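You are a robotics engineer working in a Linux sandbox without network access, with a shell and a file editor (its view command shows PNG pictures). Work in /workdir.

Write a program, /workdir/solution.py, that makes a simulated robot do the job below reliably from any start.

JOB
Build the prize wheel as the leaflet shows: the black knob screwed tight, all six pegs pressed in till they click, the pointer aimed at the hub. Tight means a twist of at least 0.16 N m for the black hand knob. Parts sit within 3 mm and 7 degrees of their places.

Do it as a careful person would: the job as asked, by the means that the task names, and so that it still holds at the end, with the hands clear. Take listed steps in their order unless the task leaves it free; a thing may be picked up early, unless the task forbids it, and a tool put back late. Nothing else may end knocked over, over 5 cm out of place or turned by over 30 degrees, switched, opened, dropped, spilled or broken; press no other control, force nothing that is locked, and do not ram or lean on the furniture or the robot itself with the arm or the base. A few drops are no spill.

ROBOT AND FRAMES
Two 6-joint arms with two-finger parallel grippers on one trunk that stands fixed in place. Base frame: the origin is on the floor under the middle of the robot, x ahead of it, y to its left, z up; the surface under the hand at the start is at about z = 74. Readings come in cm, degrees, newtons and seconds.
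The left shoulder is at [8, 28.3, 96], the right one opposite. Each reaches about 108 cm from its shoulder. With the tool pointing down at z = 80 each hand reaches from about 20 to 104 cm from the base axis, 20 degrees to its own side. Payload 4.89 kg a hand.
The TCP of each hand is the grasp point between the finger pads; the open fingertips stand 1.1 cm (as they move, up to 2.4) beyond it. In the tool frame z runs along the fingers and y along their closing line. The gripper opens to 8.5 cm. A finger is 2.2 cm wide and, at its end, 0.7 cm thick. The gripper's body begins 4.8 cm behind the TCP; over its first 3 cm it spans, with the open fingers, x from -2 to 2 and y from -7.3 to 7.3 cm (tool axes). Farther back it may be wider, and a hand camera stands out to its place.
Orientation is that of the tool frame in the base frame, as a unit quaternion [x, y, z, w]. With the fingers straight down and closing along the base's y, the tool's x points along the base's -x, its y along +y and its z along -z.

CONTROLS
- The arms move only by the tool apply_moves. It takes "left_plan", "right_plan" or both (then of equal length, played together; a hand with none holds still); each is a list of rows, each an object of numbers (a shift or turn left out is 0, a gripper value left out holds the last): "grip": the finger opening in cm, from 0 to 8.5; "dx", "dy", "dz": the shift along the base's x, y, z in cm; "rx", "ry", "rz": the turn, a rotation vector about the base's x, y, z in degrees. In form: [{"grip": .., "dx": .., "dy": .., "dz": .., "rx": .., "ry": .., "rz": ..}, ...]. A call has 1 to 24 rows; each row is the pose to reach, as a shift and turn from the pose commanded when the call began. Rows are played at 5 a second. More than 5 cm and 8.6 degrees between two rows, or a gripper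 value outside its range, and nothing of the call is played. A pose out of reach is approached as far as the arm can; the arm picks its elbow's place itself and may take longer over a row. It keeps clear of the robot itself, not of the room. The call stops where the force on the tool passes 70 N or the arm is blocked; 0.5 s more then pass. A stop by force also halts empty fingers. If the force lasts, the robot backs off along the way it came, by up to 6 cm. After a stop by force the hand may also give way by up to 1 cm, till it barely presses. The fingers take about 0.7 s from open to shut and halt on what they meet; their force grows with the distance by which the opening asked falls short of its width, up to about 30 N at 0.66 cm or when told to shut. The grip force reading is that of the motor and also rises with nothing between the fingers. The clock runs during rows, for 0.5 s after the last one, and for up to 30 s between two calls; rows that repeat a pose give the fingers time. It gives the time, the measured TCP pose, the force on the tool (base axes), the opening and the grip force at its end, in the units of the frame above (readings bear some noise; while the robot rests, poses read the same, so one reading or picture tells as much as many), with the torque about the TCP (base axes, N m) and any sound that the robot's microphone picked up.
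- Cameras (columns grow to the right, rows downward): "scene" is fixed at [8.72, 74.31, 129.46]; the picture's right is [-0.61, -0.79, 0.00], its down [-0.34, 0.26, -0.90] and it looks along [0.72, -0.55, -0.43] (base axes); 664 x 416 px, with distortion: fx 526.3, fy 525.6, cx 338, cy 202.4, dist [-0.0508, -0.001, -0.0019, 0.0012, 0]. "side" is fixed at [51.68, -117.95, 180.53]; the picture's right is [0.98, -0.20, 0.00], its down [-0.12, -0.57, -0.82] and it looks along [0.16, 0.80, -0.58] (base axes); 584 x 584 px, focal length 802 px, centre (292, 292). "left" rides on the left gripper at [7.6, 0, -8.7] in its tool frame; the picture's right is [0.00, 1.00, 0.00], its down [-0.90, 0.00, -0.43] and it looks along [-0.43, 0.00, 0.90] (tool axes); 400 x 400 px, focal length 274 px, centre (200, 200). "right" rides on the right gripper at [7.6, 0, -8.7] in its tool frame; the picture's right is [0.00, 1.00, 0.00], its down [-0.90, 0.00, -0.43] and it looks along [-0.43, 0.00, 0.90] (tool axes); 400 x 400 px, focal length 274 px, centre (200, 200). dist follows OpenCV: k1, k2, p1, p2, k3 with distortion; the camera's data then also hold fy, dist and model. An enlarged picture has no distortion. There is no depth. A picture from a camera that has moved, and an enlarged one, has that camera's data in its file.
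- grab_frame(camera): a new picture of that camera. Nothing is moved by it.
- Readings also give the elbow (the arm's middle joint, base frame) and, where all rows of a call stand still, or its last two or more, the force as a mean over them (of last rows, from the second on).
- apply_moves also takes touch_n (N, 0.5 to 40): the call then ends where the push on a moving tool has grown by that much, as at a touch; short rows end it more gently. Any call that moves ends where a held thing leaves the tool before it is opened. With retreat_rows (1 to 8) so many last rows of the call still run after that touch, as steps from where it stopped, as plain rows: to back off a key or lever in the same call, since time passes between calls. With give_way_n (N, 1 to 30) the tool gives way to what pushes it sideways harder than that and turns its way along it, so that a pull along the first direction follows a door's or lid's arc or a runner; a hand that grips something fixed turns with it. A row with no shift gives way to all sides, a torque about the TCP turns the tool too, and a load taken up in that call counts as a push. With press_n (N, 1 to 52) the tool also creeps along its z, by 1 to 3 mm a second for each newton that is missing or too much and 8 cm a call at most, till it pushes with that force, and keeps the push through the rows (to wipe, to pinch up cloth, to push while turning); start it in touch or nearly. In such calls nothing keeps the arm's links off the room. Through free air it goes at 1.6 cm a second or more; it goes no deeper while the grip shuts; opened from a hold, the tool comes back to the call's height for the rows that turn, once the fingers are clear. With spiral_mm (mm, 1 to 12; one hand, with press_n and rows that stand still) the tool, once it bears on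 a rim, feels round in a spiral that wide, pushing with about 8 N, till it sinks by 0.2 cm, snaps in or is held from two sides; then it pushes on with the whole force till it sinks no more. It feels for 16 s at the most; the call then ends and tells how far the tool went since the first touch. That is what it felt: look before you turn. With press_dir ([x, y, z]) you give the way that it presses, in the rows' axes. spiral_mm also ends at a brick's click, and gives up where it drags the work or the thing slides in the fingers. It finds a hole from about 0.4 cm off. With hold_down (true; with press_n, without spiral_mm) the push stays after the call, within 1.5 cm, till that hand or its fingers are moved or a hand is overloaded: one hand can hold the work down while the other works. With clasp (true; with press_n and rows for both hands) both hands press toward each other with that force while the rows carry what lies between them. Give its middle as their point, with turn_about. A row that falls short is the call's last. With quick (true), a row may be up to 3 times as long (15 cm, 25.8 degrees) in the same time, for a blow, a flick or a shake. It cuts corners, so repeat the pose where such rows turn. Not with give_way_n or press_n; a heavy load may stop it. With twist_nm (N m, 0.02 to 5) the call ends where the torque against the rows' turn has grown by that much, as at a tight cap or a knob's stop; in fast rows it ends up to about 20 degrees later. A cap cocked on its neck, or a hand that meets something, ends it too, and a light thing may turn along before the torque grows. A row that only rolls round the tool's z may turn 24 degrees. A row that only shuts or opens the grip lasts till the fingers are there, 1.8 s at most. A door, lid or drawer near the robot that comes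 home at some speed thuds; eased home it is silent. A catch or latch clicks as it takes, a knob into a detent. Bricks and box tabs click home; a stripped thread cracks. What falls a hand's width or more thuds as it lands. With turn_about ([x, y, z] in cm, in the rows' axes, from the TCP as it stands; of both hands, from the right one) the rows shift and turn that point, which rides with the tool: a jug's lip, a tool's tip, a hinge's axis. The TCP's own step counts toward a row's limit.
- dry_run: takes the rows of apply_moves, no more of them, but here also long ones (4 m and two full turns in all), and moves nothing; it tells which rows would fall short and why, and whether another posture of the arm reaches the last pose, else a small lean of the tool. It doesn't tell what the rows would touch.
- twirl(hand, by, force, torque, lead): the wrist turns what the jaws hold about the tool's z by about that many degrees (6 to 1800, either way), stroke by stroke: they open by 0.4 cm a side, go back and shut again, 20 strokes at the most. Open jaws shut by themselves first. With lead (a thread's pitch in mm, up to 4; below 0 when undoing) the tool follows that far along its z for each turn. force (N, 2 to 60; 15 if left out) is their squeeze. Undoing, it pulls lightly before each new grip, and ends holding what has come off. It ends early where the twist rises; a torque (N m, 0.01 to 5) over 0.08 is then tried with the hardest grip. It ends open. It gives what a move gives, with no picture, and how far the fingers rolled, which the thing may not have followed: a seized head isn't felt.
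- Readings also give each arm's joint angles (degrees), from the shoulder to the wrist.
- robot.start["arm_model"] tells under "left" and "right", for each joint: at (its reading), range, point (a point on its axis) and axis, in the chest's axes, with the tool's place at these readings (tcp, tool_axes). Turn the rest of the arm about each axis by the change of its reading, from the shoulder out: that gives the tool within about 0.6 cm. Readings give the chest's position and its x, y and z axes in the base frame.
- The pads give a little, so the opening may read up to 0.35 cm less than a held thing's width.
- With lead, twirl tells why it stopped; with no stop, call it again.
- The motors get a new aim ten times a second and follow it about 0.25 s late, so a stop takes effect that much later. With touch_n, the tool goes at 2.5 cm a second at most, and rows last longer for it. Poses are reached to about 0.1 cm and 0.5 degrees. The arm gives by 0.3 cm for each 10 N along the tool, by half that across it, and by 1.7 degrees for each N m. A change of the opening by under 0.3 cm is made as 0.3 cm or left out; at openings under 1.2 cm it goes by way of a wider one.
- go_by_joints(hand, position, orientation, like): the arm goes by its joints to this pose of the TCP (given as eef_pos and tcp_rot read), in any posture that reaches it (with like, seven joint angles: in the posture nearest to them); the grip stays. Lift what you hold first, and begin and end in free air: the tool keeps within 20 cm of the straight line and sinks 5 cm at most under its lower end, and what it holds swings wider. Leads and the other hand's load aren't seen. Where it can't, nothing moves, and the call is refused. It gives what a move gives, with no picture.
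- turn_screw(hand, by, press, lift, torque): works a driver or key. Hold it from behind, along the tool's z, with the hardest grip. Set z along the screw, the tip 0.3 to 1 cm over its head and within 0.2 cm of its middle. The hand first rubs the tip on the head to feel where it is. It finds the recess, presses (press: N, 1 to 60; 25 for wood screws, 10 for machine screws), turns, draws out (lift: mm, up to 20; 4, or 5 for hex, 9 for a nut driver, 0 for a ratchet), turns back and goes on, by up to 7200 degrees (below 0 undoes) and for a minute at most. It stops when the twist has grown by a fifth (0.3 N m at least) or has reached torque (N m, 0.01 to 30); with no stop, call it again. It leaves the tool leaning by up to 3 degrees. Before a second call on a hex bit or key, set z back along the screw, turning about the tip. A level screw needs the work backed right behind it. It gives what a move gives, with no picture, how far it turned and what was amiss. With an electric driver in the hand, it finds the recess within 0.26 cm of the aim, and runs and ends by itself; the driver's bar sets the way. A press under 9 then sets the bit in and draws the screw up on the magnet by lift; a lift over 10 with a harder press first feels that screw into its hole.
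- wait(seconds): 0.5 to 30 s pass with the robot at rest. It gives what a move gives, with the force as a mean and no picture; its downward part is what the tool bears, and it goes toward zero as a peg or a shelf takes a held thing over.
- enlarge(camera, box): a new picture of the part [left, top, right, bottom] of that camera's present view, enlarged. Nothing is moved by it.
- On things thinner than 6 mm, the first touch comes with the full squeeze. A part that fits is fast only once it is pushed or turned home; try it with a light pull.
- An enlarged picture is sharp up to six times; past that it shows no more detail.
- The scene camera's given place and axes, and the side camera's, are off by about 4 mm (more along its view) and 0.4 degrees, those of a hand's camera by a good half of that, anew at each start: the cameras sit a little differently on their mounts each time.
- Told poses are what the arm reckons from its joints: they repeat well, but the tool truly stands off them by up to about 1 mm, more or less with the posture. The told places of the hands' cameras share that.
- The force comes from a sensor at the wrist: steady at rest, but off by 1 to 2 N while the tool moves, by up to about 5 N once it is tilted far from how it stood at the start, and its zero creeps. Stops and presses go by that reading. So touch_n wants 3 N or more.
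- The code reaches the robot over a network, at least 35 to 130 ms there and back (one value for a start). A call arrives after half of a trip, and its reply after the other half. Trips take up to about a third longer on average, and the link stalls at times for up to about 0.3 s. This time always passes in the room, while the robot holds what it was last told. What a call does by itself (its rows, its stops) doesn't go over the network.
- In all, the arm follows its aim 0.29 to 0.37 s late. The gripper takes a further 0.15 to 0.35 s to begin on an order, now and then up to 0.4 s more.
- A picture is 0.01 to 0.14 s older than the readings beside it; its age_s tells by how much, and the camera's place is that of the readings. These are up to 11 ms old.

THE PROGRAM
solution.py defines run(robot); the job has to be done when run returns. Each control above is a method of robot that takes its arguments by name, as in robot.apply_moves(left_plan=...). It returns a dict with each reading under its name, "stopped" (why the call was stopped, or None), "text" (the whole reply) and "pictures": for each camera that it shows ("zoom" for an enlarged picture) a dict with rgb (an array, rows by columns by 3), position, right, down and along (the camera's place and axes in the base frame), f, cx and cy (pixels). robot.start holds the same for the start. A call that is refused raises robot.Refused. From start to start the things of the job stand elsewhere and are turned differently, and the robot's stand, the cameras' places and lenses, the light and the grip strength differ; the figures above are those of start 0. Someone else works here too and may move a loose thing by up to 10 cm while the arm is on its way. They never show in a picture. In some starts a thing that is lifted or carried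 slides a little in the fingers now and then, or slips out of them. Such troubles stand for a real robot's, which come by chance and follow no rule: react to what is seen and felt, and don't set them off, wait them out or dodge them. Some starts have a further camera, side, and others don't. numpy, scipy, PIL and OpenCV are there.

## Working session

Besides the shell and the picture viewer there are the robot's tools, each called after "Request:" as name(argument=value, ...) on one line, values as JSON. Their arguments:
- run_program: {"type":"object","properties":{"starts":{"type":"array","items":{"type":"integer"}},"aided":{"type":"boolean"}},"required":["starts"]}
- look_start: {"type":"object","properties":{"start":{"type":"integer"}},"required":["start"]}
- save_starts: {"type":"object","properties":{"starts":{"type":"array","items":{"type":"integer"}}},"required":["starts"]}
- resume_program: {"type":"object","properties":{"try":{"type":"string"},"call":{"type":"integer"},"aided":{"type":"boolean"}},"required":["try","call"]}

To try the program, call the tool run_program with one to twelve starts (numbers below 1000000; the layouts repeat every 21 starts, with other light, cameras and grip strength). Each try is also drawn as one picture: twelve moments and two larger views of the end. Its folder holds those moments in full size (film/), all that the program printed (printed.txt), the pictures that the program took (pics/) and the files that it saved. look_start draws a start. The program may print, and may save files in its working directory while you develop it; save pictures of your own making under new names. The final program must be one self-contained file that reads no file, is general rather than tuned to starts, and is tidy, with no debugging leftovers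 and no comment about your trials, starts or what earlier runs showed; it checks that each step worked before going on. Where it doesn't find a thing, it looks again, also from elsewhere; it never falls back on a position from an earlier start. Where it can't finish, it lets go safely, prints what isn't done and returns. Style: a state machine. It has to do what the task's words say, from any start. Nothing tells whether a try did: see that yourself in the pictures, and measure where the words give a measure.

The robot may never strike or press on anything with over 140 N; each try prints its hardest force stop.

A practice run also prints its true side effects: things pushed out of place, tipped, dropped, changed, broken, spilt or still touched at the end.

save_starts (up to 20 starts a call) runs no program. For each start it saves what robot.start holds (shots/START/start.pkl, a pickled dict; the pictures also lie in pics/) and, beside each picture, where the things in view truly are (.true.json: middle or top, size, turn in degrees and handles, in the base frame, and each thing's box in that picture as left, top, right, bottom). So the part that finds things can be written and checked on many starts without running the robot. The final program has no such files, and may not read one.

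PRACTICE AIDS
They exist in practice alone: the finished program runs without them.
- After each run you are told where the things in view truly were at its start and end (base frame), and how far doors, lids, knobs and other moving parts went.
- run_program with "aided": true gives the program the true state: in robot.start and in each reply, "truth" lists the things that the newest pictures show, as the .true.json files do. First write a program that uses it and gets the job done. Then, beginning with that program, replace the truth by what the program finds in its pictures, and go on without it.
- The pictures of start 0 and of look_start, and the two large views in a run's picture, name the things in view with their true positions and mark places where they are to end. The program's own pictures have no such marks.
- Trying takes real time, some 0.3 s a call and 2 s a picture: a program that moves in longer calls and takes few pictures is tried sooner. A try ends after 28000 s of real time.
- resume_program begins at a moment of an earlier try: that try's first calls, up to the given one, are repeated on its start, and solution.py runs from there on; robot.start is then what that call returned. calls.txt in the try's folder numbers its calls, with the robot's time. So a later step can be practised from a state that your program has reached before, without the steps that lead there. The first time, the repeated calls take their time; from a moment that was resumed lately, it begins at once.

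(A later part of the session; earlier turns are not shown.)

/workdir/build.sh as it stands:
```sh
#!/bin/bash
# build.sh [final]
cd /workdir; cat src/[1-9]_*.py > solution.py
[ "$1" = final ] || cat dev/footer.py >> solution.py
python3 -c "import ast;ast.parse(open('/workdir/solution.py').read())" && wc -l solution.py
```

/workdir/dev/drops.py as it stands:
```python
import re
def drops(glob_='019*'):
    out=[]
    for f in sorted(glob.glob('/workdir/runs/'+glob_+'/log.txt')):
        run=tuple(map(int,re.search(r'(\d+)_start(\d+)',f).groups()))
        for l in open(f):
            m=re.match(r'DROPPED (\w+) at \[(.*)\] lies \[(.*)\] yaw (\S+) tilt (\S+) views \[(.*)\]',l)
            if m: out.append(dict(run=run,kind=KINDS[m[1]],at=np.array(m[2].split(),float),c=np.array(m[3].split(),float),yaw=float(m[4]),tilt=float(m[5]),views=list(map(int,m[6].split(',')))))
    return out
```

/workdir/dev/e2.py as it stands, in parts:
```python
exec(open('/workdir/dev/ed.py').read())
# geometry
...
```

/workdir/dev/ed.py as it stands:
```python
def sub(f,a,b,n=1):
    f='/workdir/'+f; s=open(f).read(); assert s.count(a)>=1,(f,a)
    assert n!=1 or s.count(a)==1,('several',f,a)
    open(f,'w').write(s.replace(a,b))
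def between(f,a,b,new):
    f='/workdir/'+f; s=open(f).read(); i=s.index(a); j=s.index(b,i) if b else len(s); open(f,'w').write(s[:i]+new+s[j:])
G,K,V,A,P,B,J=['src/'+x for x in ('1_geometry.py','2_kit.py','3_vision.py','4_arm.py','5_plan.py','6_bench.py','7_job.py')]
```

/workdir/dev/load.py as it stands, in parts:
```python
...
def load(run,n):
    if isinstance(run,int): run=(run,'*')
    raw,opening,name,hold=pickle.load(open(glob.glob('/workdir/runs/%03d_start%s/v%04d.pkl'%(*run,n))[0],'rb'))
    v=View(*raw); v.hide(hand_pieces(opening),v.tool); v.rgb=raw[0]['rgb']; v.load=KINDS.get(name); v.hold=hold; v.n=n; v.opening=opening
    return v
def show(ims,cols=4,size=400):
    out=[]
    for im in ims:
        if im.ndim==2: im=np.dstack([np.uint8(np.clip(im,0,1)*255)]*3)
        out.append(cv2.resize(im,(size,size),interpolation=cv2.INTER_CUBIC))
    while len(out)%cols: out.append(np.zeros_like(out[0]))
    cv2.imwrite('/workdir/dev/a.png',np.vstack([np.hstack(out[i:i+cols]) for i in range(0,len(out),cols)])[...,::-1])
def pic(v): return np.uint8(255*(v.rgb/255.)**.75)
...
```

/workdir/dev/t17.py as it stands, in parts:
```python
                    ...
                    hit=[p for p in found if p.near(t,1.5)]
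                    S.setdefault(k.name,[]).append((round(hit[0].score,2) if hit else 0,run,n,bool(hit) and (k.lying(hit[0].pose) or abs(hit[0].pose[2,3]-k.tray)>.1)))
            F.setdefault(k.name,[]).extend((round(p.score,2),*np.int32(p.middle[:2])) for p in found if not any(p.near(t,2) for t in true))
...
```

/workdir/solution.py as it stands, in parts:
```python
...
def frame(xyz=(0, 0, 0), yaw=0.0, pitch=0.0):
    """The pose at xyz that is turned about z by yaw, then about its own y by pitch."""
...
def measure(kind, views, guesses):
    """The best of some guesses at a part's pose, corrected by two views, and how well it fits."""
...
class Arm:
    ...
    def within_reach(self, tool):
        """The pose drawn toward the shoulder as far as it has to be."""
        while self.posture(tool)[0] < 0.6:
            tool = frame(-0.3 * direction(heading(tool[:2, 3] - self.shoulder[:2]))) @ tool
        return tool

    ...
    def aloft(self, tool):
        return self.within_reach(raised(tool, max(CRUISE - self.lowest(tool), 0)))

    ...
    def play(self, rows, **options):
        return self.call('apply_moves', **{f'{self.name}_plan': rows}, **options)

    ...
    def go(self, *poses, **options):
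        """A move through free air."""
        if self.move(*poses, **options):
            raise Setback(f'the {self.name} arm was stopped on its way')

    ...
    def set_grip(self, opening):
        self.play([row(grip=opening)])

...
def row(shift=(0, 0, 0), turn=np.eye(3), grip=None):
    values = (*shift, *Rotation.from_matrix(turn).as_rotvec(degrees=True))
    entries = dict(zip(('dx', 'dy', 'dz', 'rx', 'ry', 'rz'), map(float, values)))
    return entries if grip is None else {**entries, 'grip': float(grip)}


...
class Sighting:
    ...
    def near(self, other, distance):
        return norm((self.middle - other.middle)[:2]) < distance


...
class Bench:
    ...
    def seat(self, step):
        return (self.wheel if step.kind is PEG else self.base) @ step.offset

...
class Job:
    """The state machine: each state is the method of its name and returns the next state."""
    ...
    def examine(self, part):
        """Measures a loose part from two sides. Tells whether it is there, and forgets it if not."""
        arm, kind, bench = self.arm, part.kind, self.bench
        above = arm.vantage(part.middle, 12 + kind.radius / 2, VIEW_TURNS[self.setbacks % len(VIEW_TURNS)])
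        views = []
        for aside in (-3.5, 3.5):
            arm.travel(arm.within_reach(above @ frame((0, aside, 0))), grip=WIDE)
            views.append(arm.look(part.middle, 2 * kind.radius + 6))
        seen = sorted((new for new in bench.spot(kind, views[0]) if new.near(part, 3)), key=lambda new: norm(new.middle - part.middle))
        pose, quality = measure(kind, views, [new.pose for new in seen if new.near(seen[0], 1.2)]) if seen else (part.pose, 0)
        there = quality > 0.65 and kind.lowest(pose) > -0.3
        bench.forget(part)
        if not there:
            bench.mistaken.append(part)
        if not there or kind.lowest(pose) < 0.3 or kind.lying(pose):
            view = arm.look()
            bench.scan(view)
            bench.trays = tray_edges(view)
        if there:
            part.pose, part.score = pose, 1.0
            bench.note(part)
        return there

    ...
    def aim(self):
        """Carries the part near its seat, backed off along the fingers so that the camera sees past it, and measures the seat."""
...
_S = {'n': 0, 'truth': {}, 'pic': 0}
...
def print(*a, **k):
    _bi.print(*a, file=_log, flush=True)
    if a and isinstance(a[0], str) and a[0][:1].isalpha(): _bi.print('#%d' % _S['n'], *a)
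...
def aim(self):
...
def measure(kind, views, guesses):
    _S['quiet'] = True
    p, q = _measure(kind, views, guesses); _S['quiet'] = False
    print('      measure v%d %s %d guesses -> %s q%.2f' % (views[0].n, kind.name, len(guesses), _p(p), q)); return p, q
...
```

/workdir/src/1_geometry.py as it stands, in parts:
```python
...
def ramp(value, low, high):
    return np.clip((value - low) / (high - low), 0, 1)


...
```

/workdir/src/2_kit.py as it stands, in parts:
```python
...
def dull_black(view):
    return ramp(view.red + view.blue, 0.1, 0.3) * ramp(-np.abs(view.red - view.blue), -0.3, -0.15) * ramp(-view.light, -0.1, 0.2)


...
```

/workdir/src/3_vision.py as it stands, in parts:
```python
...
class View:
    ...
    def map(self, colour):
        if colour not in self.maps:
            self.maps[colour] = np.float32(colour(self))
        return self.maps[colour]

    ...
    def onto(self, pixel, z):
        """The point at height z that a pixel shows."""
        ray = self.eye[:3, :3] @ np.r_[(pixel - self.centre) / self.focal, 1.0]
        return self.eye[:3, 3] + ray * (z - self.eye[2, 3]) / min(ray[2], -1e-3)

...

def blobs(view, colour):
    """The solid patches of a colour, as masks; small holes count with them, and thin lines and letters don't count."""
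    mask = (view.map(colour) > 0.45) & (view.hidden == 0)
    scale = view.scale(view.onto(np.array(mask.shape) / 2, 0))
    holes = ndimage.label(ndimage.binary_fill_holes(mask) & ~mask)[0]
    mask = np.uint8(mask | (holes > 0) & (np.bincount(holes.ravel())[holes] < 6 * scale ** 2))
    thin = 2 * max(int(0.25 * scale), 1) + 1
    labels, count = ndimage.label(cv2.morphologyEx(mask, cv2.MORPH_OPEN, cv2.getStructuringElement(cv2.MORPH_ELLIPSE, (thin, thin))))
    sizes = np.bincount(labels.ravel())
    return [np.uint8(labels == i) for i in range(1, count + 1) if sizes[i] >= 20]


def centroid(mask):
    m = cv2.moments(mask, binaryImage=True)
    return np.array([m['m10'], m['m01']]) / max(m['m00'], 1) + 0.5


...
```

View /workdir/dev/a.png

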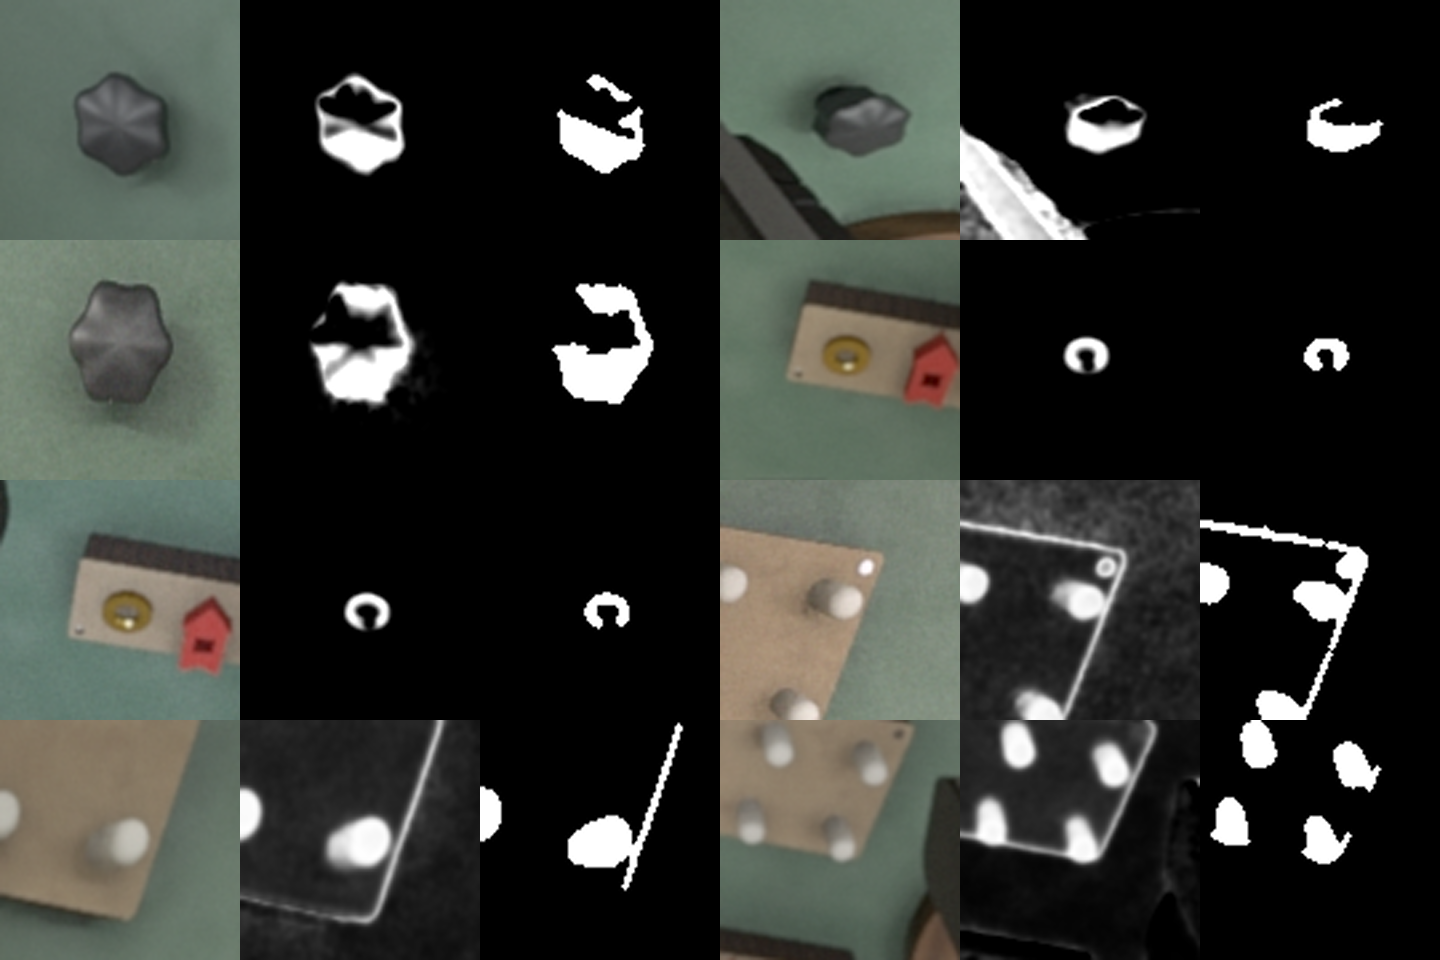

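```bash
cd /workdir && cat > /tmp/e.py <<'E'
exec(open('/workdir/dev/ed.py').read())
sub(K,"ramp(-view.light, -0.1, 0.2)","ramp(-view.light, -0.45, -0.1)")
between(V,'def blobs','def centroid','''def blobs(view, colour):
    """The solid patches of a colour, as masks; small holes count with them, and thin lines and letters don't count."""
    mask = (view.map(colour) > 0.45) & (view.hidden == 0)
    scale = view.scale(view.onto(np.array(mask.shape) / 2, 0))
    holes = ndimage.label(ndimage.binary_fill_holes(ndimage.binary_dilation(mask)) & ~ndimage.binary_dilation(mask))[0]
    mask |= ndimage.binary_dilation((holes > 0) & (np.bincount(holes.ravel())[holes] < 6 * scale ** 2), iterations=2)
    brush = cv2.getStructuringElement(cv2.MORPH_ELLIPSE, (2 * max(int(0.25 * scale), 2) + 1,) * 2)
    labels, count = ndimage.label(cv2.morphologyEx(np.uint8(mask), cv2.MORPH_OPEN, brush))
    sizes = np.bincount(labels.ravel())
    return [np.uint8(labels == i) for i in range(1, count + 1) if sizes[i] >= 20]


''')
sub('dev/t17.py',"(round(hit[0].score,2) if hit","(round(float(hit[0].score),2) if hit")
E
python3 /tmp/e.py; python3 dev/t17.py; python3 dev/t14.py | cut -c1-150
```

```text
disc 17 median 0.97 worst [(0.9, (16, 0), 3), (0.91, (17, 2), 3), (0.91, (20, 2), 3), (0.92, (17, 5), 3)] wrong level []
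     false 1 [(0.58, 99.0, 72.0)]
washer 26 median 0.75 worst [(0, (16, 0), 18), (0, (17, 1), 18), (0.63, (19, 10), 18), (0.69, (19, 10), 6)] wrong level []
     false 5 [(0.73, 102.0, 2.0), (0.71, 102.0, 3.0), (0.61, 73.0, 57.0), (0.57, 63.0, 52.0), (0.56, 68.0, 52.0)]
peg 193 median 0.92 worst [(0.58, (19, 10), 6), (0.75, (17, 2), 6), (0.77, (17, 1), 16), (0.78, (20, 2), 6)] wrong level [(0.58, (19, 10), 6), (0.8, (20, 13), 6)]
     false 40 [(0.75, 79.0, -1.0), (0.72, 60.0, 3.0), (0.69, 84.0, 52.0), (0.69, 79.0, 0.0), (0.67, 89.0, 61.0), (0.65, 89.0, 61.0)]
pointer 34 median 0.82 worst [(0.72, (16, 0), 18), (0.73, (19, 10), 18), (0.76, (19, 10), 6), (0.78, (16, 0), 6)] wrong level []
     false 0 []
knob 19 median 0.88 worst [(0.81, (17, 3), 9), (0.83, (19, 12), 21), (0.85, (19, 10), 18), (0.86, (20, 17), 9)] wrong level []
     false 0 []
post 30 median 0.84 worst [(0.72, (17, 1), 6), (0.76, (17, 3), 18), (0.76, (17, 4), 16), (0.79, (17, 1), 18)] wrong level []
     false 24 [(0.87, 88.0, -16.0), (0.85, 88.0, -11.0), (0.84, 88.0, -11.0), (0.82, 88.0, -11.0), (0.81, 88.0, -25.0), (0.78, 83.0, -21.0)]
wheel 11 median 0.69 worst [(0.58, (17, 6), 3), (0.61, (19, 12), 11), (0.64, (16, 0), 11), (0.68, (17, 3), 3)] wrong level []
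     false 0 []
 0 washer  far ['0.83'] false [] | q ['1.00'] err [ 0.01 -0.04  0.05] tilt 0.0 (180) low -0.00 0.2s
 1 knob    far ['0.77', '0.69'] false [] | q ['1.00'] err [ 0.04 -0.08  0.  ] tilt 0.0 (0) low 3.80 1.3s
 2 peg     far ['0.81', '0.70'] false ['0.92', '0.72', '0.66', '0.64'] | q ['0.93'] err [ 0.05 -0.07 -0.05] tilt 90.0 (90) low -0.00 0.9s
 3 peg     far ['0.96', '0.58'] false ['0.84', '0.67', '0.62', '0.50'] | q ['1.00'] err [-0.07 -0.07 -0.  ] tilt 0.0 (0) low 0.65 0.7s
 4 peg     far ['0.82', '0.56'] false ['0.83', '0.56', '0.54'] | q ['0.92'] err [-0.08 -0.11 -0.05] tilt 90.0 (90) low -0.00 0.8s
 5 peg     far ['0.72'] false ['0.81', '0.81', '0.56'] | q ['1.00'] err [ 0.02 -0.11  0.05] tilt 0.0 (0) low 3.80 0.9s
 6 peg     far ['0.83', '0.56'] false ['0.87', '0.84', '0.70', '0.66'] | q ['0.94'] err [-0.04 -0.08 -0.05] tilt 90.0 (90) low -0.00 0.7s
 7 peg     far ['0.85', '0.67'] false ['0.84', '0.83', '0.78', '0.73'] | q ['0.92'] err [ 0.01 -0.05 -0.05] tilt 90.0 (90) low -0.00 0.6s
 8 post    far ['0.74', '0.70'] false [] | q ['0.95'] err [ 0.02 -0.16 -0.  ] tilt 90.0 (90) low -0.00 0.5s
 9 pointer far ['0.86'] false [] | q ['0.98'] err [ 0.01 -0.12 -0.  ] tilt 0.0 (0) low -0.00 0.3s
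10 washer  far ['0.81'] false [] | q ['1.00'] err [-0.06 -0.05  0.05] tilt 0.0 (0) low -0.00 0.2s
11 knob    far ['0.63', '0.60'] false [] | q ['0.85'] err [ 0.07 -0.08 -0.08] tilt 90.0 (90) low 0.00 1.0s
12 peg     far ['0.85', '0.84'] false [] | q ['0.86'] err [ 0.06 -0.04 -0.05] tilt 90.0 (90) low -0.00 0.7s
13 peg     far ['0.93', '0.60'] false ['0.86', '0.78', '0.73'] | q ['1.00'] err [ 0.03 -0.06  0.05] tilt 0.0 (0) low -0.00 0.7s
14 peg     far ['0.86', '0.58'] false ['0.87', '0.78', '0.71', '0.70'] | q ['0.89'] err [0.01 0.01 0.05] tilt 90.0 (90) low -0.00 1.2s
15 peg     far ['0.91', '0.60'] false ['0.84', '0.81', '0.72', '0.72'] | q ['1.00'] err [-0.05 -0.06  0.05] tilt 0.0 (0) low -0.00 1.4s
16 peg     far ['0.78', '0.67'] false ['0.92', '0.89', '0.87', '0.81'] | q ['0.97'] err [ 0.07 -0.   -0.05] tilt 90.0 (90) low -0.00 0.7s
17 peg     far ['0.84', '0.58'] false ['0.95', '0.83', '0.83', '0.81'] | q ['0.95'] err [ 0.01 -0.02 -0.05] tilt 90.0 (90) low -0.00 0.8s
18 post    far ['0.87', '0.50'] false [] | q ['0.97'] err [ 0.   -0.    0.05] tilt 0.0 (0) low 2.05 0.4s
19 pointer far ['0.86'] false [] | q ['0.99'] err [ 0.01  0.   -0.  ] tilt 0.0 (180) low -0.00 0.3s
20 washer  far ['0.79'] false [] | q ['0.94'] err [-0.06  0.01  0.05] tilt 0.0 (0) low -0.00 0.2s
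21 knob    far ['0.48'] false [] | q ['0.91'] err [-0.1   0.04  0.06] tilt 89.4 (90) low 3.82 1.1s
22 peg     far ['0.93', '0.62'] false ['0.88', '0.62', '0.62', '0.59'] | q ['1.00'] err [-0.06 -0.    0.2 ] tilt 0.0 (0) low 0.65 0.9s
23 peg     far ['0.65', '0.60'] false ['0.94', '0.76'] | q ['0.94'] err [-0.01 -0.01 -0.05] tilt 90.0 (90) low 3.80 0.6s
24 peg     far ['0.78', '0.74'] false ['0.93', '0.73', '0.67', '0.64'] | q ['0.93'] err [-0.05 -0.05 -0.05] tilt 90.0 (90) low -0.00 0.8s
25 peg     far ['0.63'] false ['0.79', '0.65', '0.58', '0.49'] | q ['0.88'] err [ 0.02 -0.01 -0.05] tilt 90.0 (90) low 3.80 0.7s
26 peg     far ['0.88', '0.58'] false ['0.90', '0.81', '0.75', '0.72'] | q ['0.92'] err [ 0.   -0.02 -0.05] tilt 90.0 (90) low -0.00 0.6s
27 peg     far ['0.78', '0.61'] false ['0.96', '0.81', '0.79', '0.60'] | q ['0.89'] err [-0.06 -0.01 -0.05] tilt 90.0 (90) low -0.00 0.7s
28 post    far ['0.82', '0.50'] false [] | q ['0.93'] err [-0.05 -0.01  0.  ] tilt 0.0 (0) low 0.00 0.5s
29 pointer far ['0.88'] false [] | q ['0.99'] err [-0.06  0.   -0.05] tilt 0.0 (0) low 2.05 0.3s
```

```bash
cd /workdir && cat > /tmp/e.py <<'E'
exec(open('/workdir/dev/ed.py').read())
sub(J,"        pose, quality = measure(kind, views, [new.pose for new in seen if new.near(seen[0], 1.2)]) if seen else (part.pose, 0)\n","        pose, quality = measure(kind, views, [new.pose for new in seen if new.near(seen[0], 1.2)] + [part.pose])\n")
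E
python3 /tmp/e.py
cat > dev/exp_drop.py <<'E'

# ---- experiment: let parts go on their way
import random as _rnd
_CHANCE = CHANCES
def _maybe_drop(state):
    def g(self):
        arm, kind = self.arm, self.step.kind
        if self.step in _S.setdefault('tried', []): return state(self)
        _S['tried'].append(self.step)
        if _rnd.random() > _CHANCE.get(kind.name, 0): return state(self)
        arm.go(arm.aloft(arm.aim))
        a, b = arm.aim[:3, 3], (self.bench.seat(self.step) if self.rest is None else self.rest)[:3, 3]
        goal = arm.within_reach(frame((*((b - a) * _rnd.uniform(0.1, 1.0))[:2], 0)) @ arm.aim)
        n = max(int(norm(goal[:3, 3] - a) / 2.5), 3)
        path = [frame((goal[:3, 3] - a) * i / n) @ arm.aim for i in range(1, n + 1)][-22:]
        rows = [row(t[:3, 3] - a, np.eye(3), kind.width + 2 if i >= len(path) - 3 else None) for i, t in enumerate(path)]
        arm.aim = path[-1]; arm.play(rows)
        print('DROP', kind.name, 'at', goal[:2, 3])
        arm.set_grip(0)
    return g
Job.aim = _maybe_drop(Job.aim)
Job.set_down = _maybe_drop(Job.set_down)
E
cat > dev/mkdrop.sh <<'E'
#!/bin/bash
cd /workdir; ./build.sh; sed "s/CHANCES/$1/" dev/exp_drop.py >> solution.py
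E
chmod +x dev/mkdrop.sh; dev/mkdrop.sh "dict(disc=.7,washer=.7,knob=.8,peg=.5,post=.8,pointer=.7)"; cp -r src dev/src_v021
```

```text
1674 solution.py
```

Request:
run_program(starts=[7,17,14], aided=true)

```text
start 7: the program ran to its end; ended at 1097 s after 595 calls; force stops 0; side effects: wheel knob on the floor; picture: runs/021_start7/film.png
truly, at the start (base frame, cm): walnut wheel base middle [80.5, -1.0, 77.6], turned -96.0 degrees; white bearing disc middle [74.6, 37.6, 74.4], turned -179.0 degrees; rainbow wheel middle [91.2, 30.7, 75.4], turned -140.0 degrees; thick brass washer middle [88.5, -26.5, 76.3], turned -90.0 degrees; square pointer post middle [88.5, -16.3, 77.3], turned -90.0 degrees; red pointer middle [88.1, -21.5, 76.6], turned 0.0 degrees; white wheel peg middle [71.2, -18.4, 76.2], turned -90.0 degrees; white wheel peg middle [75.8, -18.4, 76.2], turned -90.0 degrees; white wheel peg middle [71.2, -23.0, 76.2], turned -90.0 degrees; white wheel peg middle [75.8, -23.0, 76.2], turned -90.0 degrees; white wheel peg middle [71.2, -27.6, 76.2], turned -90.0 degrees; white wheel peg middle [75.8, -27.6, 76.2], turned -90.0 degrees; black hand knob middle [65.0, -5.4, 75.3], turned -46.0 degrees
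truly, at the end (base frame, cm): walnut wheel base middle [80.5, -1.0, 77.6], turned -96.0 degrees; rainbow wheel middle [80.7, 0.9, 78.2], turned -96.0 degrees; thick brass washer middle [80.7, 0.9, 79.8], turned 4.0 degrees; square pointer post middle [88.5, -16.3, 77.3], turned -90.0 degrees; red pointer middle [88.1, -21.5, 76.6], turned 0.0 degrees; white wheel peg middle [71.2, -18.4, 76.2], turned -90.0 degrees; white wheel peg middle [75.8, -18.4, 76.2], turned -90.0 degrees; white wheel peg middle [71.2, -23.0, 76.2], turned -90.0 degrees; white wheel peg middle [75.8, -23.0, 76.2], turned -90.0 degrees; white wheel peg middle [71.2, -27.6, 76.2], turned -90.0 degrees; white wheel peg middle [75.8, -27.6, 76.2], turned -90.0 degrees; black hand knob middle [-11.5, 87.3, 1.7], turned 54.0 degrees; gold ball finial middle [68.5, 52.0, 75.1], turned -90.0 degrees; gold ball finial middle [68.5, 57.5, 75.1], turned -90.0 degrees; candy chalkboard middle [68.5, 66.3, 78.4], turned -90.0 degrees; orange candy cup middle [77.5, 55.0, 75.7], turned -90.0 degrees
#53 DROP disc at [80.53  1.94]
#54 aim: the disc slipped out of the fingers
#126 DROP washer at [ 87.35 -22.45]
#127 aim: the washer slipped out of the fingers
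#164 DROP knob at [76.92 -0.66]
#165 aim: the knob slipped out of the fingers
#198 find: the knob is nowhere to be seen
#231 find: the knob is nowhere to be seen
#264 find: the knob is nowhere to be seen
#330 find: the knob is nowhere to be seen
#363 find: the knob is nowhere to be seen
#396 find: the knob is nowhere to be seen
#429 find: the knob is nowhere to be seen
#462 find: the knob is nowhere to be seen
#495 find: the knob is nowhere to be seen
#528 find: the knob is nowhere to be seen
#561 find: the knob is nowhere to be seen
#594 find: the knob is nowhere to be seen
#595 not done: knob, peg, peg, peg, peg, peg, peg, post, pointer

start 17: the program ran to its end; ended at 1126 s after 562 calls; force stops 0; side effects: none; picture: runs/021_start17/film.png
truly, at the start (base frame, cm): walnut wheel base middle [90.2, 10.2, 77.6], turned -73.0 degrees; white bearing disc middle [71.2, 22.1, 74.4], turned -177.0 degrees; rainbow wheel middle [88.5, 38.4, 75.4], turned -23.0 degrees; thick brass washer middle [93.5, -21.5, 76.3], turned -90.0 degrees; square pointer post middle [93.5, -11.3, 77.3], turned -90.0 degrees; red pointer middle [93.1, -16.5, 76.6], turned 0.0 degrees; white wheel peg middle [76.2, -13.4, 76.2], turned -90.0 degrees; white wheel peg middle [80.8, -13.4, 76.2], turned -90.0 degrees; white wheel peg middle [76.2, -18.0, 76.2], turned -90.0 degrees; white wheel peg middle [80.8, -18.0, 76.2], turned -90.0 degrees; white wheel peg middle [76.2, -22.6, 76.2], turned -90.0 degrees; white wheel peg middle [80.8, -22.6, 76.2], turned -90.0 degrees; black hand knob middle [69.2, -6.0, 75.3], turned 26.0 degrees; gold ball finial middle [73.5, 57.0, 75.1], turned -90.0 degrees
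truly, at the end (base frame, cm): walnut wheel base middle [90.0, 10.0, 77.6], turned -82.0 degrees; white bearing disc middle [89.8, 11.9, 76.4], turned 176.0 degrees; rainbow wheel middle [89.8, 11.9, 78.2], turned -87.0 degrees; thick brass washer middle [89.8, 11.9, 79.8], turned -133.0 degrees; square pointer post middle [93.5, -11.3, 77.3], turned -90.0 degrees; red pointer middle [93.1, -16.5, 76.6], turned 0.0 degrees; white wheel peg middle [96.0, 15.9, 78.4], turned -72.0 degrees; white wheel peg middle [89.4, 19.3, 78.4], turned 3.0 degrees; white wheel peg middle [90.1, 4.5, 78.4], turned -101.0 degrees; white wheel peg middle [96.3, 8.6, 78.5], turned -100.0 degrees; white wheel peg middle [68.5, -1.1, 74.6], turned -47.0 degrees; white wheel peg middle [83.6, 8.0, 78.4], turned -58.0 degrees; black hand knob middle [89.8, 11.9, 81.5], turned 43.0 degrees; gold ball finial middle [73.5, 57.0, 75.1], turned -90.0 degrees; gold ball finial middle [73.5, 62.5, 75.1], turned -90.0 degrees; candy chalkboard middle [73.5, 71.3, 78.4], turned -90.0 degrees
#54 DROP disc at [76.15 19.36]
#55 aim: the disc slipped out of the fingers
#67 pick: the disc is not where it was
#177 DROP knob at [78.48  2.09]
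#178 aim: the knob slipped out of the fingers
#285 DROP peg at [92.73  2.53]
#286 aim: the peg slipped out of the fingers
#371 DROP peg at [82.94 -4.82]
#372 aim: the peg slipped out of the fingers
#434 DROP peg at [79.44 -3.72]
#435 aim: the peg slipped out of the fingers
#458 insert: row 1 steps farther than a row can; nothing moved
#466 insert: row 1 steps farther than a row can; nothing moved
#487 aim: row 1 steps farther than a row can; nothing moved
#495 insert: row 1 steps farther than a row can; nothing moved
#516 aim: row 1 steps farther than a row can; nothing moved
#524 insert: row 1 steps farther than a row can; nothing moved
#546 aim: row 1 steps farther than a row can; nothing moved
#554 insert: row 1 steps farther than a row can; nothing moved
#562 not done: peg, post, pointer

start 14: the program ran to its end; ended at 1397 s after 764 calls; force stops 0; side effects: none; picture: runs/021_start14/film.png
truly, at the start (base frame, cm): walnut wheel base middle [85.9, 5.5, 77.6], turned 6.0 degrees; white bearing disc middle [84.3, 22.5, 74.4], turned -14.0 degrees; rainbow wheel middle [87.4, 40.6, 75.4], turned 83.0 degrees; thick brass washer middle [89.1, -22.6, 76.3], turned -36.0 degrees; square pointer post middle [88.5, -11.3, 77.3], turned -90.0 degrees; red pointer middle [88.8, -16.8, 76.6], turned 5.0 degrees; white wheel peg middle [71.2, -13.4, 76.2], turned -90.0 degrees; white wheel peg middle [75.8, -13.4, 76.2], turned -90.0 degrees; white wheel peg middle [71.2, -18.0, 76.2], turned -90.0 degrees; white wheel peg middle [75.8, -18.0, 76.2], turned -90.0 degrees; white wheel peg middle [71.2, -22.6, 76.2], turned -90.0 degrees; white wheel peg middle [75.8, -22.6, 76.2], turned -90.0 degrees; black hand knob middle [65.1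, 11.1, 75.3], turned 40.0 degrees
truly, at the end (base frame, cm): walnut wheel base middle [85.9, 5.5, 77.6], turned 6.0 degrees; white bearing disc middle [84.0, 5.3, 76.4], turned -38.0 degrees; rainbow wheel middle [84.1, 5.3, 78.2], turned 6.0 degrees; thick brass washer middle [84.0, 5.3, 79.8], turned -133.0 degrees; square pointer post middle [88.5, -11.3, 77.3], turned -90.0 degrees; red pointer middle [88.8, -16.8, 76.6], turned 5.0 degrees; white wheel peg middle [71.2, -13.4, 76.2], turned -90.0 degrees; white wheel peg middle [75.8, -13.4, 76.2], turned -90.0 degrees; white wheel peg middle [71.2, -18.0, 76.2], turned -90.0 degrees; white wheel peg middle [75.8, -18.0, 76.2], turned -90.0 degrees; white wheel peg middle [71.2, -22.6, 76.2], turned -90.0 degrees; white wheel peg middle [75.8, -22.6, 76.2], turned -90.0 degrees; black hand knob middle [66.3, 7.5, 75.7], turned -19.0 degrees; gold ball finial middle [68.5, 57.0, 75.1], turned -90.0 degrees; gold ball finial middle [68.5, 62.5, 75.1], turned -90.0 degrees; candy chalkboard middle [68.5, 71.3, 78.4], turned -90.0 degrees
#108 DROP washer at [85.44 -2.59]
#109 aim: the washer slipped out of the fingers
#141 pick: the knob is not where it was
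#159 DROP knob at [80.83  4.94]
#160 aim: the knob slipped out of the fingers
#236 find: the knob is nowhere to be seen
#260 pick: the knob is not where it was
#338 find: the knob is nowhere to be seen
#415 find: the knob is nowhere to be seen
#492 find: the knob is nowhere to be seen
#516 pick: the knob is not where it was
#593 find: the knob is nowhere to be seen
#670 find: the knob is nowhere to be seen
#764 not done: knob, peg, peg, peg, peg, peg, peg, post, pointer
```

```bash
cd /workdir && awk '/#435 /,/#470 /' runs/021_start17/log.txt | cut -c1-190; echo; awk '/#160 /,/#262 /' runs/021_start14/log.txt | grep -v '^   #' | cut -c1-190 | head -70
```

```text
   #435 t913 l  [79.37 -3.73 14.13 y-44.8 l9.9] F[1.2 0.4 0.3] T[-0.03, 0.18, -0.02] o0.00  
aim: the peg slipped out of the fingers
== recover peg  cpu 57
   #436 t914 l {'touch_n': 7} [79.37 -3.73 14.13 y-44.8 l9.9] F[1.2 0.1 0.3] T[0.0, 0.18, -0.01] o0.00  
   #437 t916 l  [79.37 -3.76 22.97 y-22.6 l-0.0] F[1.9 1.  0. ] T[-0.13, 0.28, -0.01] o8.53  
   #439 t918 l  [88.21 9.82 21.89 y-12.8 l4.7] F[0.6 0.  0.5] T[0.01, 0.07, 0.01] o8.53  
      fit v440 painted q0.98 [ 0.05  0.03  0.    0.   -0.   -0.  ]
        -> [89.83 11.87 2.80 y-87.3 t0.0]
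      fit v440 off_cloth q1.00 [ 0.03  0.01  0.   -0.   -0.   -0.57]
        -> [89.78 11.86 0.00 y-82.1 t0.0]
      fit v440 off_cloth q1.00 [ 0.03  0.01  0.   -0.   -0.   -2.07]
        -> [89.78 11.86 0.00 y-82.1 t0.0]
== choose peg  cpu 59
== find peg  cpu 59
   #441 t922 l  [70.31 -3.80 12.99 y45.4 l-0.0] F[1.2 0.8 0.1] T[-0.11, 0.19, 0.02] o8.53  
   #443 t924 l  [65.39 1.14 12.98 y45.4 l0.1] F[1.  0.2 0.7] T[0.0, 0.13, 0.02] o8.53  
      measure v442 peg 3 guesses -> [68.71 -0.49 0.66 y-133.8 t90.0] q0.87
   chose [68.71 -0.49 0.66 y-133.8 t90.0] 1.00 of ['90,61,1.6:0.69', '83,38,1.6:0.62', '90,69,2.2:0.74', '89,65,1.6:0.72', '89,72,1.6:0.63', '90,13,4.7:0.62', '93,13,4.5:0.61', '69,-0,0.7:1.
== plan peg  cpu 61
   grasp left [67.00 -2.27 2.55 y46.2 l35.0] 4.8 True False
== pick peg  cpu 61
   #446 t928 l  [67.92 -1.33 12.74 y-24.7 l-0.2] F[0.5 1.  1.1] T[-0.13, 0.07, 0.01] o2.48  
      fit v447 white q0.91 [-0.02  0.01 -0.    0.   -0.   -0.22]
        -> [68.69 -0.48 0.65 y-134.0 t90.0]
   #448 t932 l  [66.99 -2.27 5.74 y46.0 l34.7] F[0.7 0.3 0.5] T[-0.01, 0.11, 0.01] o2.48  
   #449 t933 l  [66.97 -2.25 4.21 y46.0 l34.7] F[-0.2  1.1  0.8] T[-0.12, 0.03, -0.08] o2.48  
   #450 t935 l {'touch_n': 8} [67.02 -2.28 2.61 y46.0 l34.7] F[ 0.4 -0.2  2.4] T[0.09, 0.02, 0.02] o2.48  
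   #451 t937 l  [66.97 -2.32 2.64 y45.9 l35.0] F[-0.4 -0.2  4.1] T[0.05, -0.01, -0.04] o1.30  
   #452 t939 l  [66.97 -2.25 4.25 y45.9 l34.9] F[-0.5  0.5  0.5] T[-0.02, -0.04, -0.11] o1.30  
== aim peg  cpu 61
   #453 t944 l  [74.68 0.64 14.35 y-53.2 l-25.2] F[0.7 0.2 0.8] T[-0.06, 0.06, 0.07] o1.30  
   #454 t944 l  [74.67 0.83 14.27 y-55.2 l-25.9] F[1.3 0.7 0.4] T[-0.13, 0.12, 0.11] o1.30  ['left hand out of reach, approached as far as the arm can: row 1 (row 1: joint 3 at its end (1 is
      fit v455 dark q1.00 [-0.05 -0.04  0.    0.   -0.   -0.  ]
        -> [83.23 15.27 3.80 y-87.8 t0.0]
      HOLD v455 peg true offset [-0.   -0.01 -0.03] yaw -131.0 tilt 29 
== insert peg  cpu 61
   #456 t946 l  [74.96 1.42 14.07 y-57.2 l-27.0] F[ 2.   0.6 -0.2] T[-0.06, 0.24, 0.15] o1.30  ['left hand out of reach, approached as far as the arm can: row 1 (row 1: joint 3 at its end (1
   #457 t948 l {'touch_n': 5} [75.59 2.87 13.24 y-62.2 l-29.7] F[1.5 0.9 0.5] T[-0.14, 0.15, 0.14] o1.30  ['left hand out of reach, approached as far as the arm can: row 8 (row 8: joint 3 at
   #458 t948 l {'touch_n': 5} [75.59 2.87 13.24 y-62.2 l-29.7] F[1.5 0.9 0.5] T[-0.14, 0.15, 0.14] o1.30  ['left hand out of reach, approached as far as the arm can: row 8 (row 8: joint 3 at
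insert: row 1 steps farther than a row can; nothing moved
== recover peg  cpu 61
   #459 t951 l {'touch_n': 7} [74.93 3.17 17.12 y-62.2 l-29.7] F[1.3 1.  0.5] T[-0.15, 0.14, 0.12] o1.22  ['left hand out of reach, approached as far as the arm can: row 9 (row 9: joint 3 at
   #460 t954 l  [88.25 9.72 22.00 y-12.4 l5.8] F[1.1 0.4 1. ] T[-0.03, 0.16, -0.01] o1.22  
      fit v461 painted q0.99 [ 0.02  0.04  0.    0.   -0.    0.  ]
        -> [89.85 11.91 2.80 y-87.7 t0.0]
      fit v461 off_cloth q1.00 [ 0.01  0.03  0.   -0.   -0.    0.04]
        -> [89.80 11.89 0.00 y-82.0 t0.0]
      fit v461 off_cloth q1.00 [ 0.01  0.03  0.   -0.   -0.   -2.03]
        -> [89.80 11.89 0.00 y-82.0 t0.0]
== aim peg  cpu 61
   #462 t956 l  [85.73 8.03 20.84 y-30.1 l-5.7] F[0.7 1.4 1. ] T[-0.19, 0.08, 0.05] o1.22  ['left hand out of reach, approached as far as the arm can: row 4 (row 4: joint 3 at its end (1 is 
      fit v463 dark q1.00 [-0.04 -0.05  0.    0.   -0.    0.  ]
        -> [83.26 15.31 3.80 y-87.7 t0.0]
      HOLD v463 peg true offset [0.04 0.   0.02] yaw -110.0 tilt 49 
== insert peg  cpu 61
   #464 t957 l  [85.55 8.16 20.68 y-31.0 l-6.4] F[ 1.6  0.8 -0.2] T[-0.09, 0.21, 0.03] o1.22  ['left hand out of reach, approached as far as the arm can: row 1 (row 1: joint 3 at its end (1 
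   #465 t958 l {'touch_n': 5} [85.24 8.49 20.01 y-34.0 l-7.8] F[1.7 0.6 1. ] T[-0.08, 0.22, 0.04] o1.22  ['left hand out of reach, approached as far as the arm can: row 4 (row 4: joint 3 at 
   #466 t958 l {'touch_n': 5} [85.24 8.49 20.01 y-34.0 l-7.8] F[1.7 0.6 1. ] T[-0.08, 0.22, 0.04] o1.22  ['left hand out of reach, approached as far as the arm can: row 4 (row 4: joint 3 at 
insert: row 1 steps farther than a row can; nothing moved
== recover peg  cpu 61
   #467 t962 l {'touch_n': 7} [82.48 9.59 23.01 y-34.1 l-7.7] F[ 1.5 -0.2  0.6] T[0.04, 0.19, 0.03] o1.22  
   #468 t963 l  [88.34 9.78 21.97 y-12.0 l5.4] F[0.6 0.  0.7] T[0.0, 0.11, 0.0] o1.22  
      fit v469 painted q0.99 [-0.01 -0.04  0.    0.   -0.    0.  ]
        -> [89.84 11.88 2.80 y-87.7 t0.0]
      fit v469 off_cloth q1.00 [-0.   -0.03  0.   -0.    0.   -0.14]
        -> [89.80 11.86 0.00 y-82.2 t0.0]
      fit v469 off_cloth q1.00 [-0.   -0.03  0.   -0.    0.   -2.17]
        -> [89.80 11.86 0.00 y-82.2 t0.0]
== set_down peg  cpu 61
   #470 t968 l  [66.95 -2.36 5.12 y46.1 l35.3] F[-0.2  0.6  1.2] T[-0.08, 0.03, -0.06] o1.22  

aim: the knob slipped out of the fingers
== recover knob  cpu 23
      fit v165 painted q0.98 [-0.01 -0.01  0.   -0.   -0.    0.  ]
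        -> [84.06 5.35 2.80 y5.8 t0.0]
      fit v165 off_cloth q1.00 [-0.01 -0.01  0.   -0.   -0.    0.01]
        -> [84.03 5.33 -0.00 y6.4 t0.0]
      fit v165 off_cloth q1.00 [-0.01 -0.01  0.   -0.   -0.   -1.63]
        -> [84.03 5.34 0.00 y6.4 t0.0]
== choose knob  cpu 25
== find knob  cpu 25
      measure v179 knob 3 guesses -> [77.93 4.11 5.42 y4.1 t90.0] q0.41
   chose [77.91 3.94 5.42 y0.0 t90.0] 0.53 of []
== find knob  cpu 31
      measure v206 knob 1 guesses -> [70.84 73.09 3.17 y165.6 t90.0] q0.18
   chose [68.85 74.65 1.62 y-30.0 t90.0] 0.52 of []
== find knob  cpu 40
find: the knob is nowhere to be seen
== recover knob  cpu 47
      fit v241 painted q0.82 [ 0.01 -0.    0.    0.   -0.    0.  ]
        -> [84.07 5.35 2.80 y6.3 t0.0]
      fit v241 off_cloth q1.00 [-0.01 -0.01 -0.   -0.    0.    0.16]
        -> [84.02 5.33 -0.00 y6.5 t0.0]
      fit v241 off_cloth q1.00 [-0.01 -0.01 -0.   -0.    0.   -1.46]
        -> [84.02 5.33 -0.00 y6.5 t0.0]
== choose knob  cpu 48
== find knob  cpu 48
      measure v252 knob 2 guesses -> [79.93 5.66 5.42 y-109.3 t90.0] q0.68
   chose [79.93 5.66 5.42 y-109.3 t90.0] 1.00 of ['80,6,5.4:1.00']
== plan knob  cpu 53
   grasp right [78.94 2.84 6.26 y70.7 l35.0] 5.0 True [64.88 -10.44 0.00 y0.0 t0.0]
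== pick knob  cpu 54
      fit v260 glossy_black q0.56 [ 0.08  0.04 -0.    0.    0.    3.36]
        -> [80.01 5.70 5.42 y-105.9 t90.0]
pick: the knob is not where it was
== recover knob  cpu 55
```

```bash
cd /workdir && grep -m1 '#454 ' runs/021_start17/log.txt; grep -E 'measure v|glossy' runs/021_start14/log.txt | tail -32 | cut -c1-120; python3 - <<'E'
import pickle
s=pickle.load(open('/workdir/shots/17/start.pkl','rb'))
import pprint; pprint.pprint(s['arm_model']['left'])
E
cat > dev/t19.py <<'E'
exec(open('/workdir/dev/load.py').read())
ims=[]
for n in (165,179,181,252,254,260):
    v=load((21,14),n); ims+=[pic(v),v.map(glossy_black)]
show(ims,4,380)
E
python3 dev/t19.py
```

```text
   #454 t944 l  [74.67 0.83 14.27 y-55.2 l-25.9] F[1.3 0.7 0.4] T[-0.13, 0.12, 0.11] o1.30  ['left hand out of reach, approached as far as the arm can: row 1 (row 1: joint 3 at its end (1 is at the shoulder); short by 0.5 cm and 5.0 degrees)']
      measure v55 disc 2 guesses -> [84.32 22.54 -0.00 y0.0 t0.0] q1.00
      measure v75 wheel 2 guesses -> [87.41 40.65 0.00 y82.8 t0.0] q0.97
      measure v98 washer 2 guesses -> [89.09 -22.59 2.05 y-0.0 t0.0] q0.98
      measure v116 washer 2 guesses -> [86.15 -6.15 -0.00 y-0.0 t0.0] q0.98
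      measure v136 knob 3 guesses -> [65.16 11.09 0.00 y39.6 t0.0] q1.00
      measure v148 knob 3 guesses -> [68.03 3.34 0.00 y39.7 t0.0] q1.00
      measure v179 knob 3 guesses -> [77.93 4.11 5.42 y4.1 t90.0] q0.41
      measure v206 knob 1 guesses -> [70.84 73.09 3.17 y165.6 t90.0] q0.18
      measure v252 knob 2 guesses -> [79.93 5.66 5.42 y-109.3 t90.0] q0.68
      fit v260 glossy_black q0.56 [ 0.08  0.04 -0.    0.    0.    3.36]
      measure v276 knob 3 guesses -> [79.83 5.62 5.88 y-108.3 t91.7] q0.55
      measure v303 knob 1 guesses -> [71.50 73.46 0.96 y161.8 t90.0] q0.13
      measure v308 knob 1 guesses -> [77.12 75.91 -1.75 y4.1 t0.0] q0.17
      measure v358 knob 3 guesses -> [78.05 4.11 5.42 y8.4 t90.0] q0.39
      measure v385 knob 1 guesses -> [68.68 73.73 3.17 y-8.1 t90.0] q0.13
      measure v435 knob 3 guesses -> [77.94 4.11 5.42 y4.1 t90.0] q0.41
      measure v462 knob 1 guesses -> [70.90 73.10 3.17 y159.5 t90.0] q0.18
      measure v508 knob 2 guesses -> [79.93 5.64 5.42 y-110.2 t90.0] q0.67
      fit v516 glossy_black q0.56 [ 0.04  0.06 -0.    0.    0.    4.35]
      measure v536 knob 3 guesses -> [79.85 5.63 5.75 y-108.2 t91.0] q0.65
      measure v563 knob 1 guesses -> [68.48 73.93 3.17 y-33.8 t90.0] q0.12
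      measure v613 knob 3 guesses -> [78.06 4.12 5.42 y8.4 t90.0] q0.38
      measure v640 knob 1 guesses -> [69.16 73.55 5.42 y-1.4 t90.0] q0.12
      measure v686 knob 3 guesses -> [79.94 5.59 5.50 y-108.5 t91.8] q0.80
      fit v701 glossy_black q0.67 [ 0.03  0.05  0.   -0.    0.    0.83]
      measure v713 knob 3 guesses -> [66.60 6.87 1.81 y-108.2 t91.8] q0.85
      fit v728 glossy_black q0.77 [-0.07  0.12  0.    0.   -0.    2.15]
      measure v739 knob 3 guesses -> [70.56 3.81 1.81 y-108.3 t91.9] q0.70
      fit v754 glossy_black q0.73 [-0.07  0.06 -0.    0.   -0.    1.97]
{'at': [5.79, 23.98, 0.0, 80.15, 104.16, 90.0, 5.76],
 'axis': [[0.0, 0.0, -1.0],
          [0.1009, 0.9949, 0.0],
          [0.0, 0.0, 0.0],
          [0.1009, 0.9949, 0.0],
          [-0.1009, -0.9949, 0.0],
          [0.9949, -0.1009, 0.0006],
          [-0.0006, 0.0001, 1.0]],
 'point': [[6.0, 42.0, 0.0],
           [4.61, 28.27, 0.0],
           [4.61, 28.27, 0.0],
           [23.12, 39.56, 38.83],
           [60.94, 35.72, 29.26],
           [59.65, 23.09, 29.26],
           [69.61, 22.08, 19.27]],
 'range': [[-170.0, 170.0],
           [-95.0, 112.0],
           [0.0, 0.0],
           [2.0, 164.0],
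           [-66.0, 273.0],
           [-170.0, 170.0],
           [-175.0, 175.0]],
 'slides': [False, False, False, False, False, False, False],
 'tcp': [69.62, 22.08, 5.06],
 'tool_axes': [[-1.0, 0.0005, -0.0006],
               [0.0005, 1.0, -0.0001],
               [0.0006, -0.0001, -1.0]]}
```

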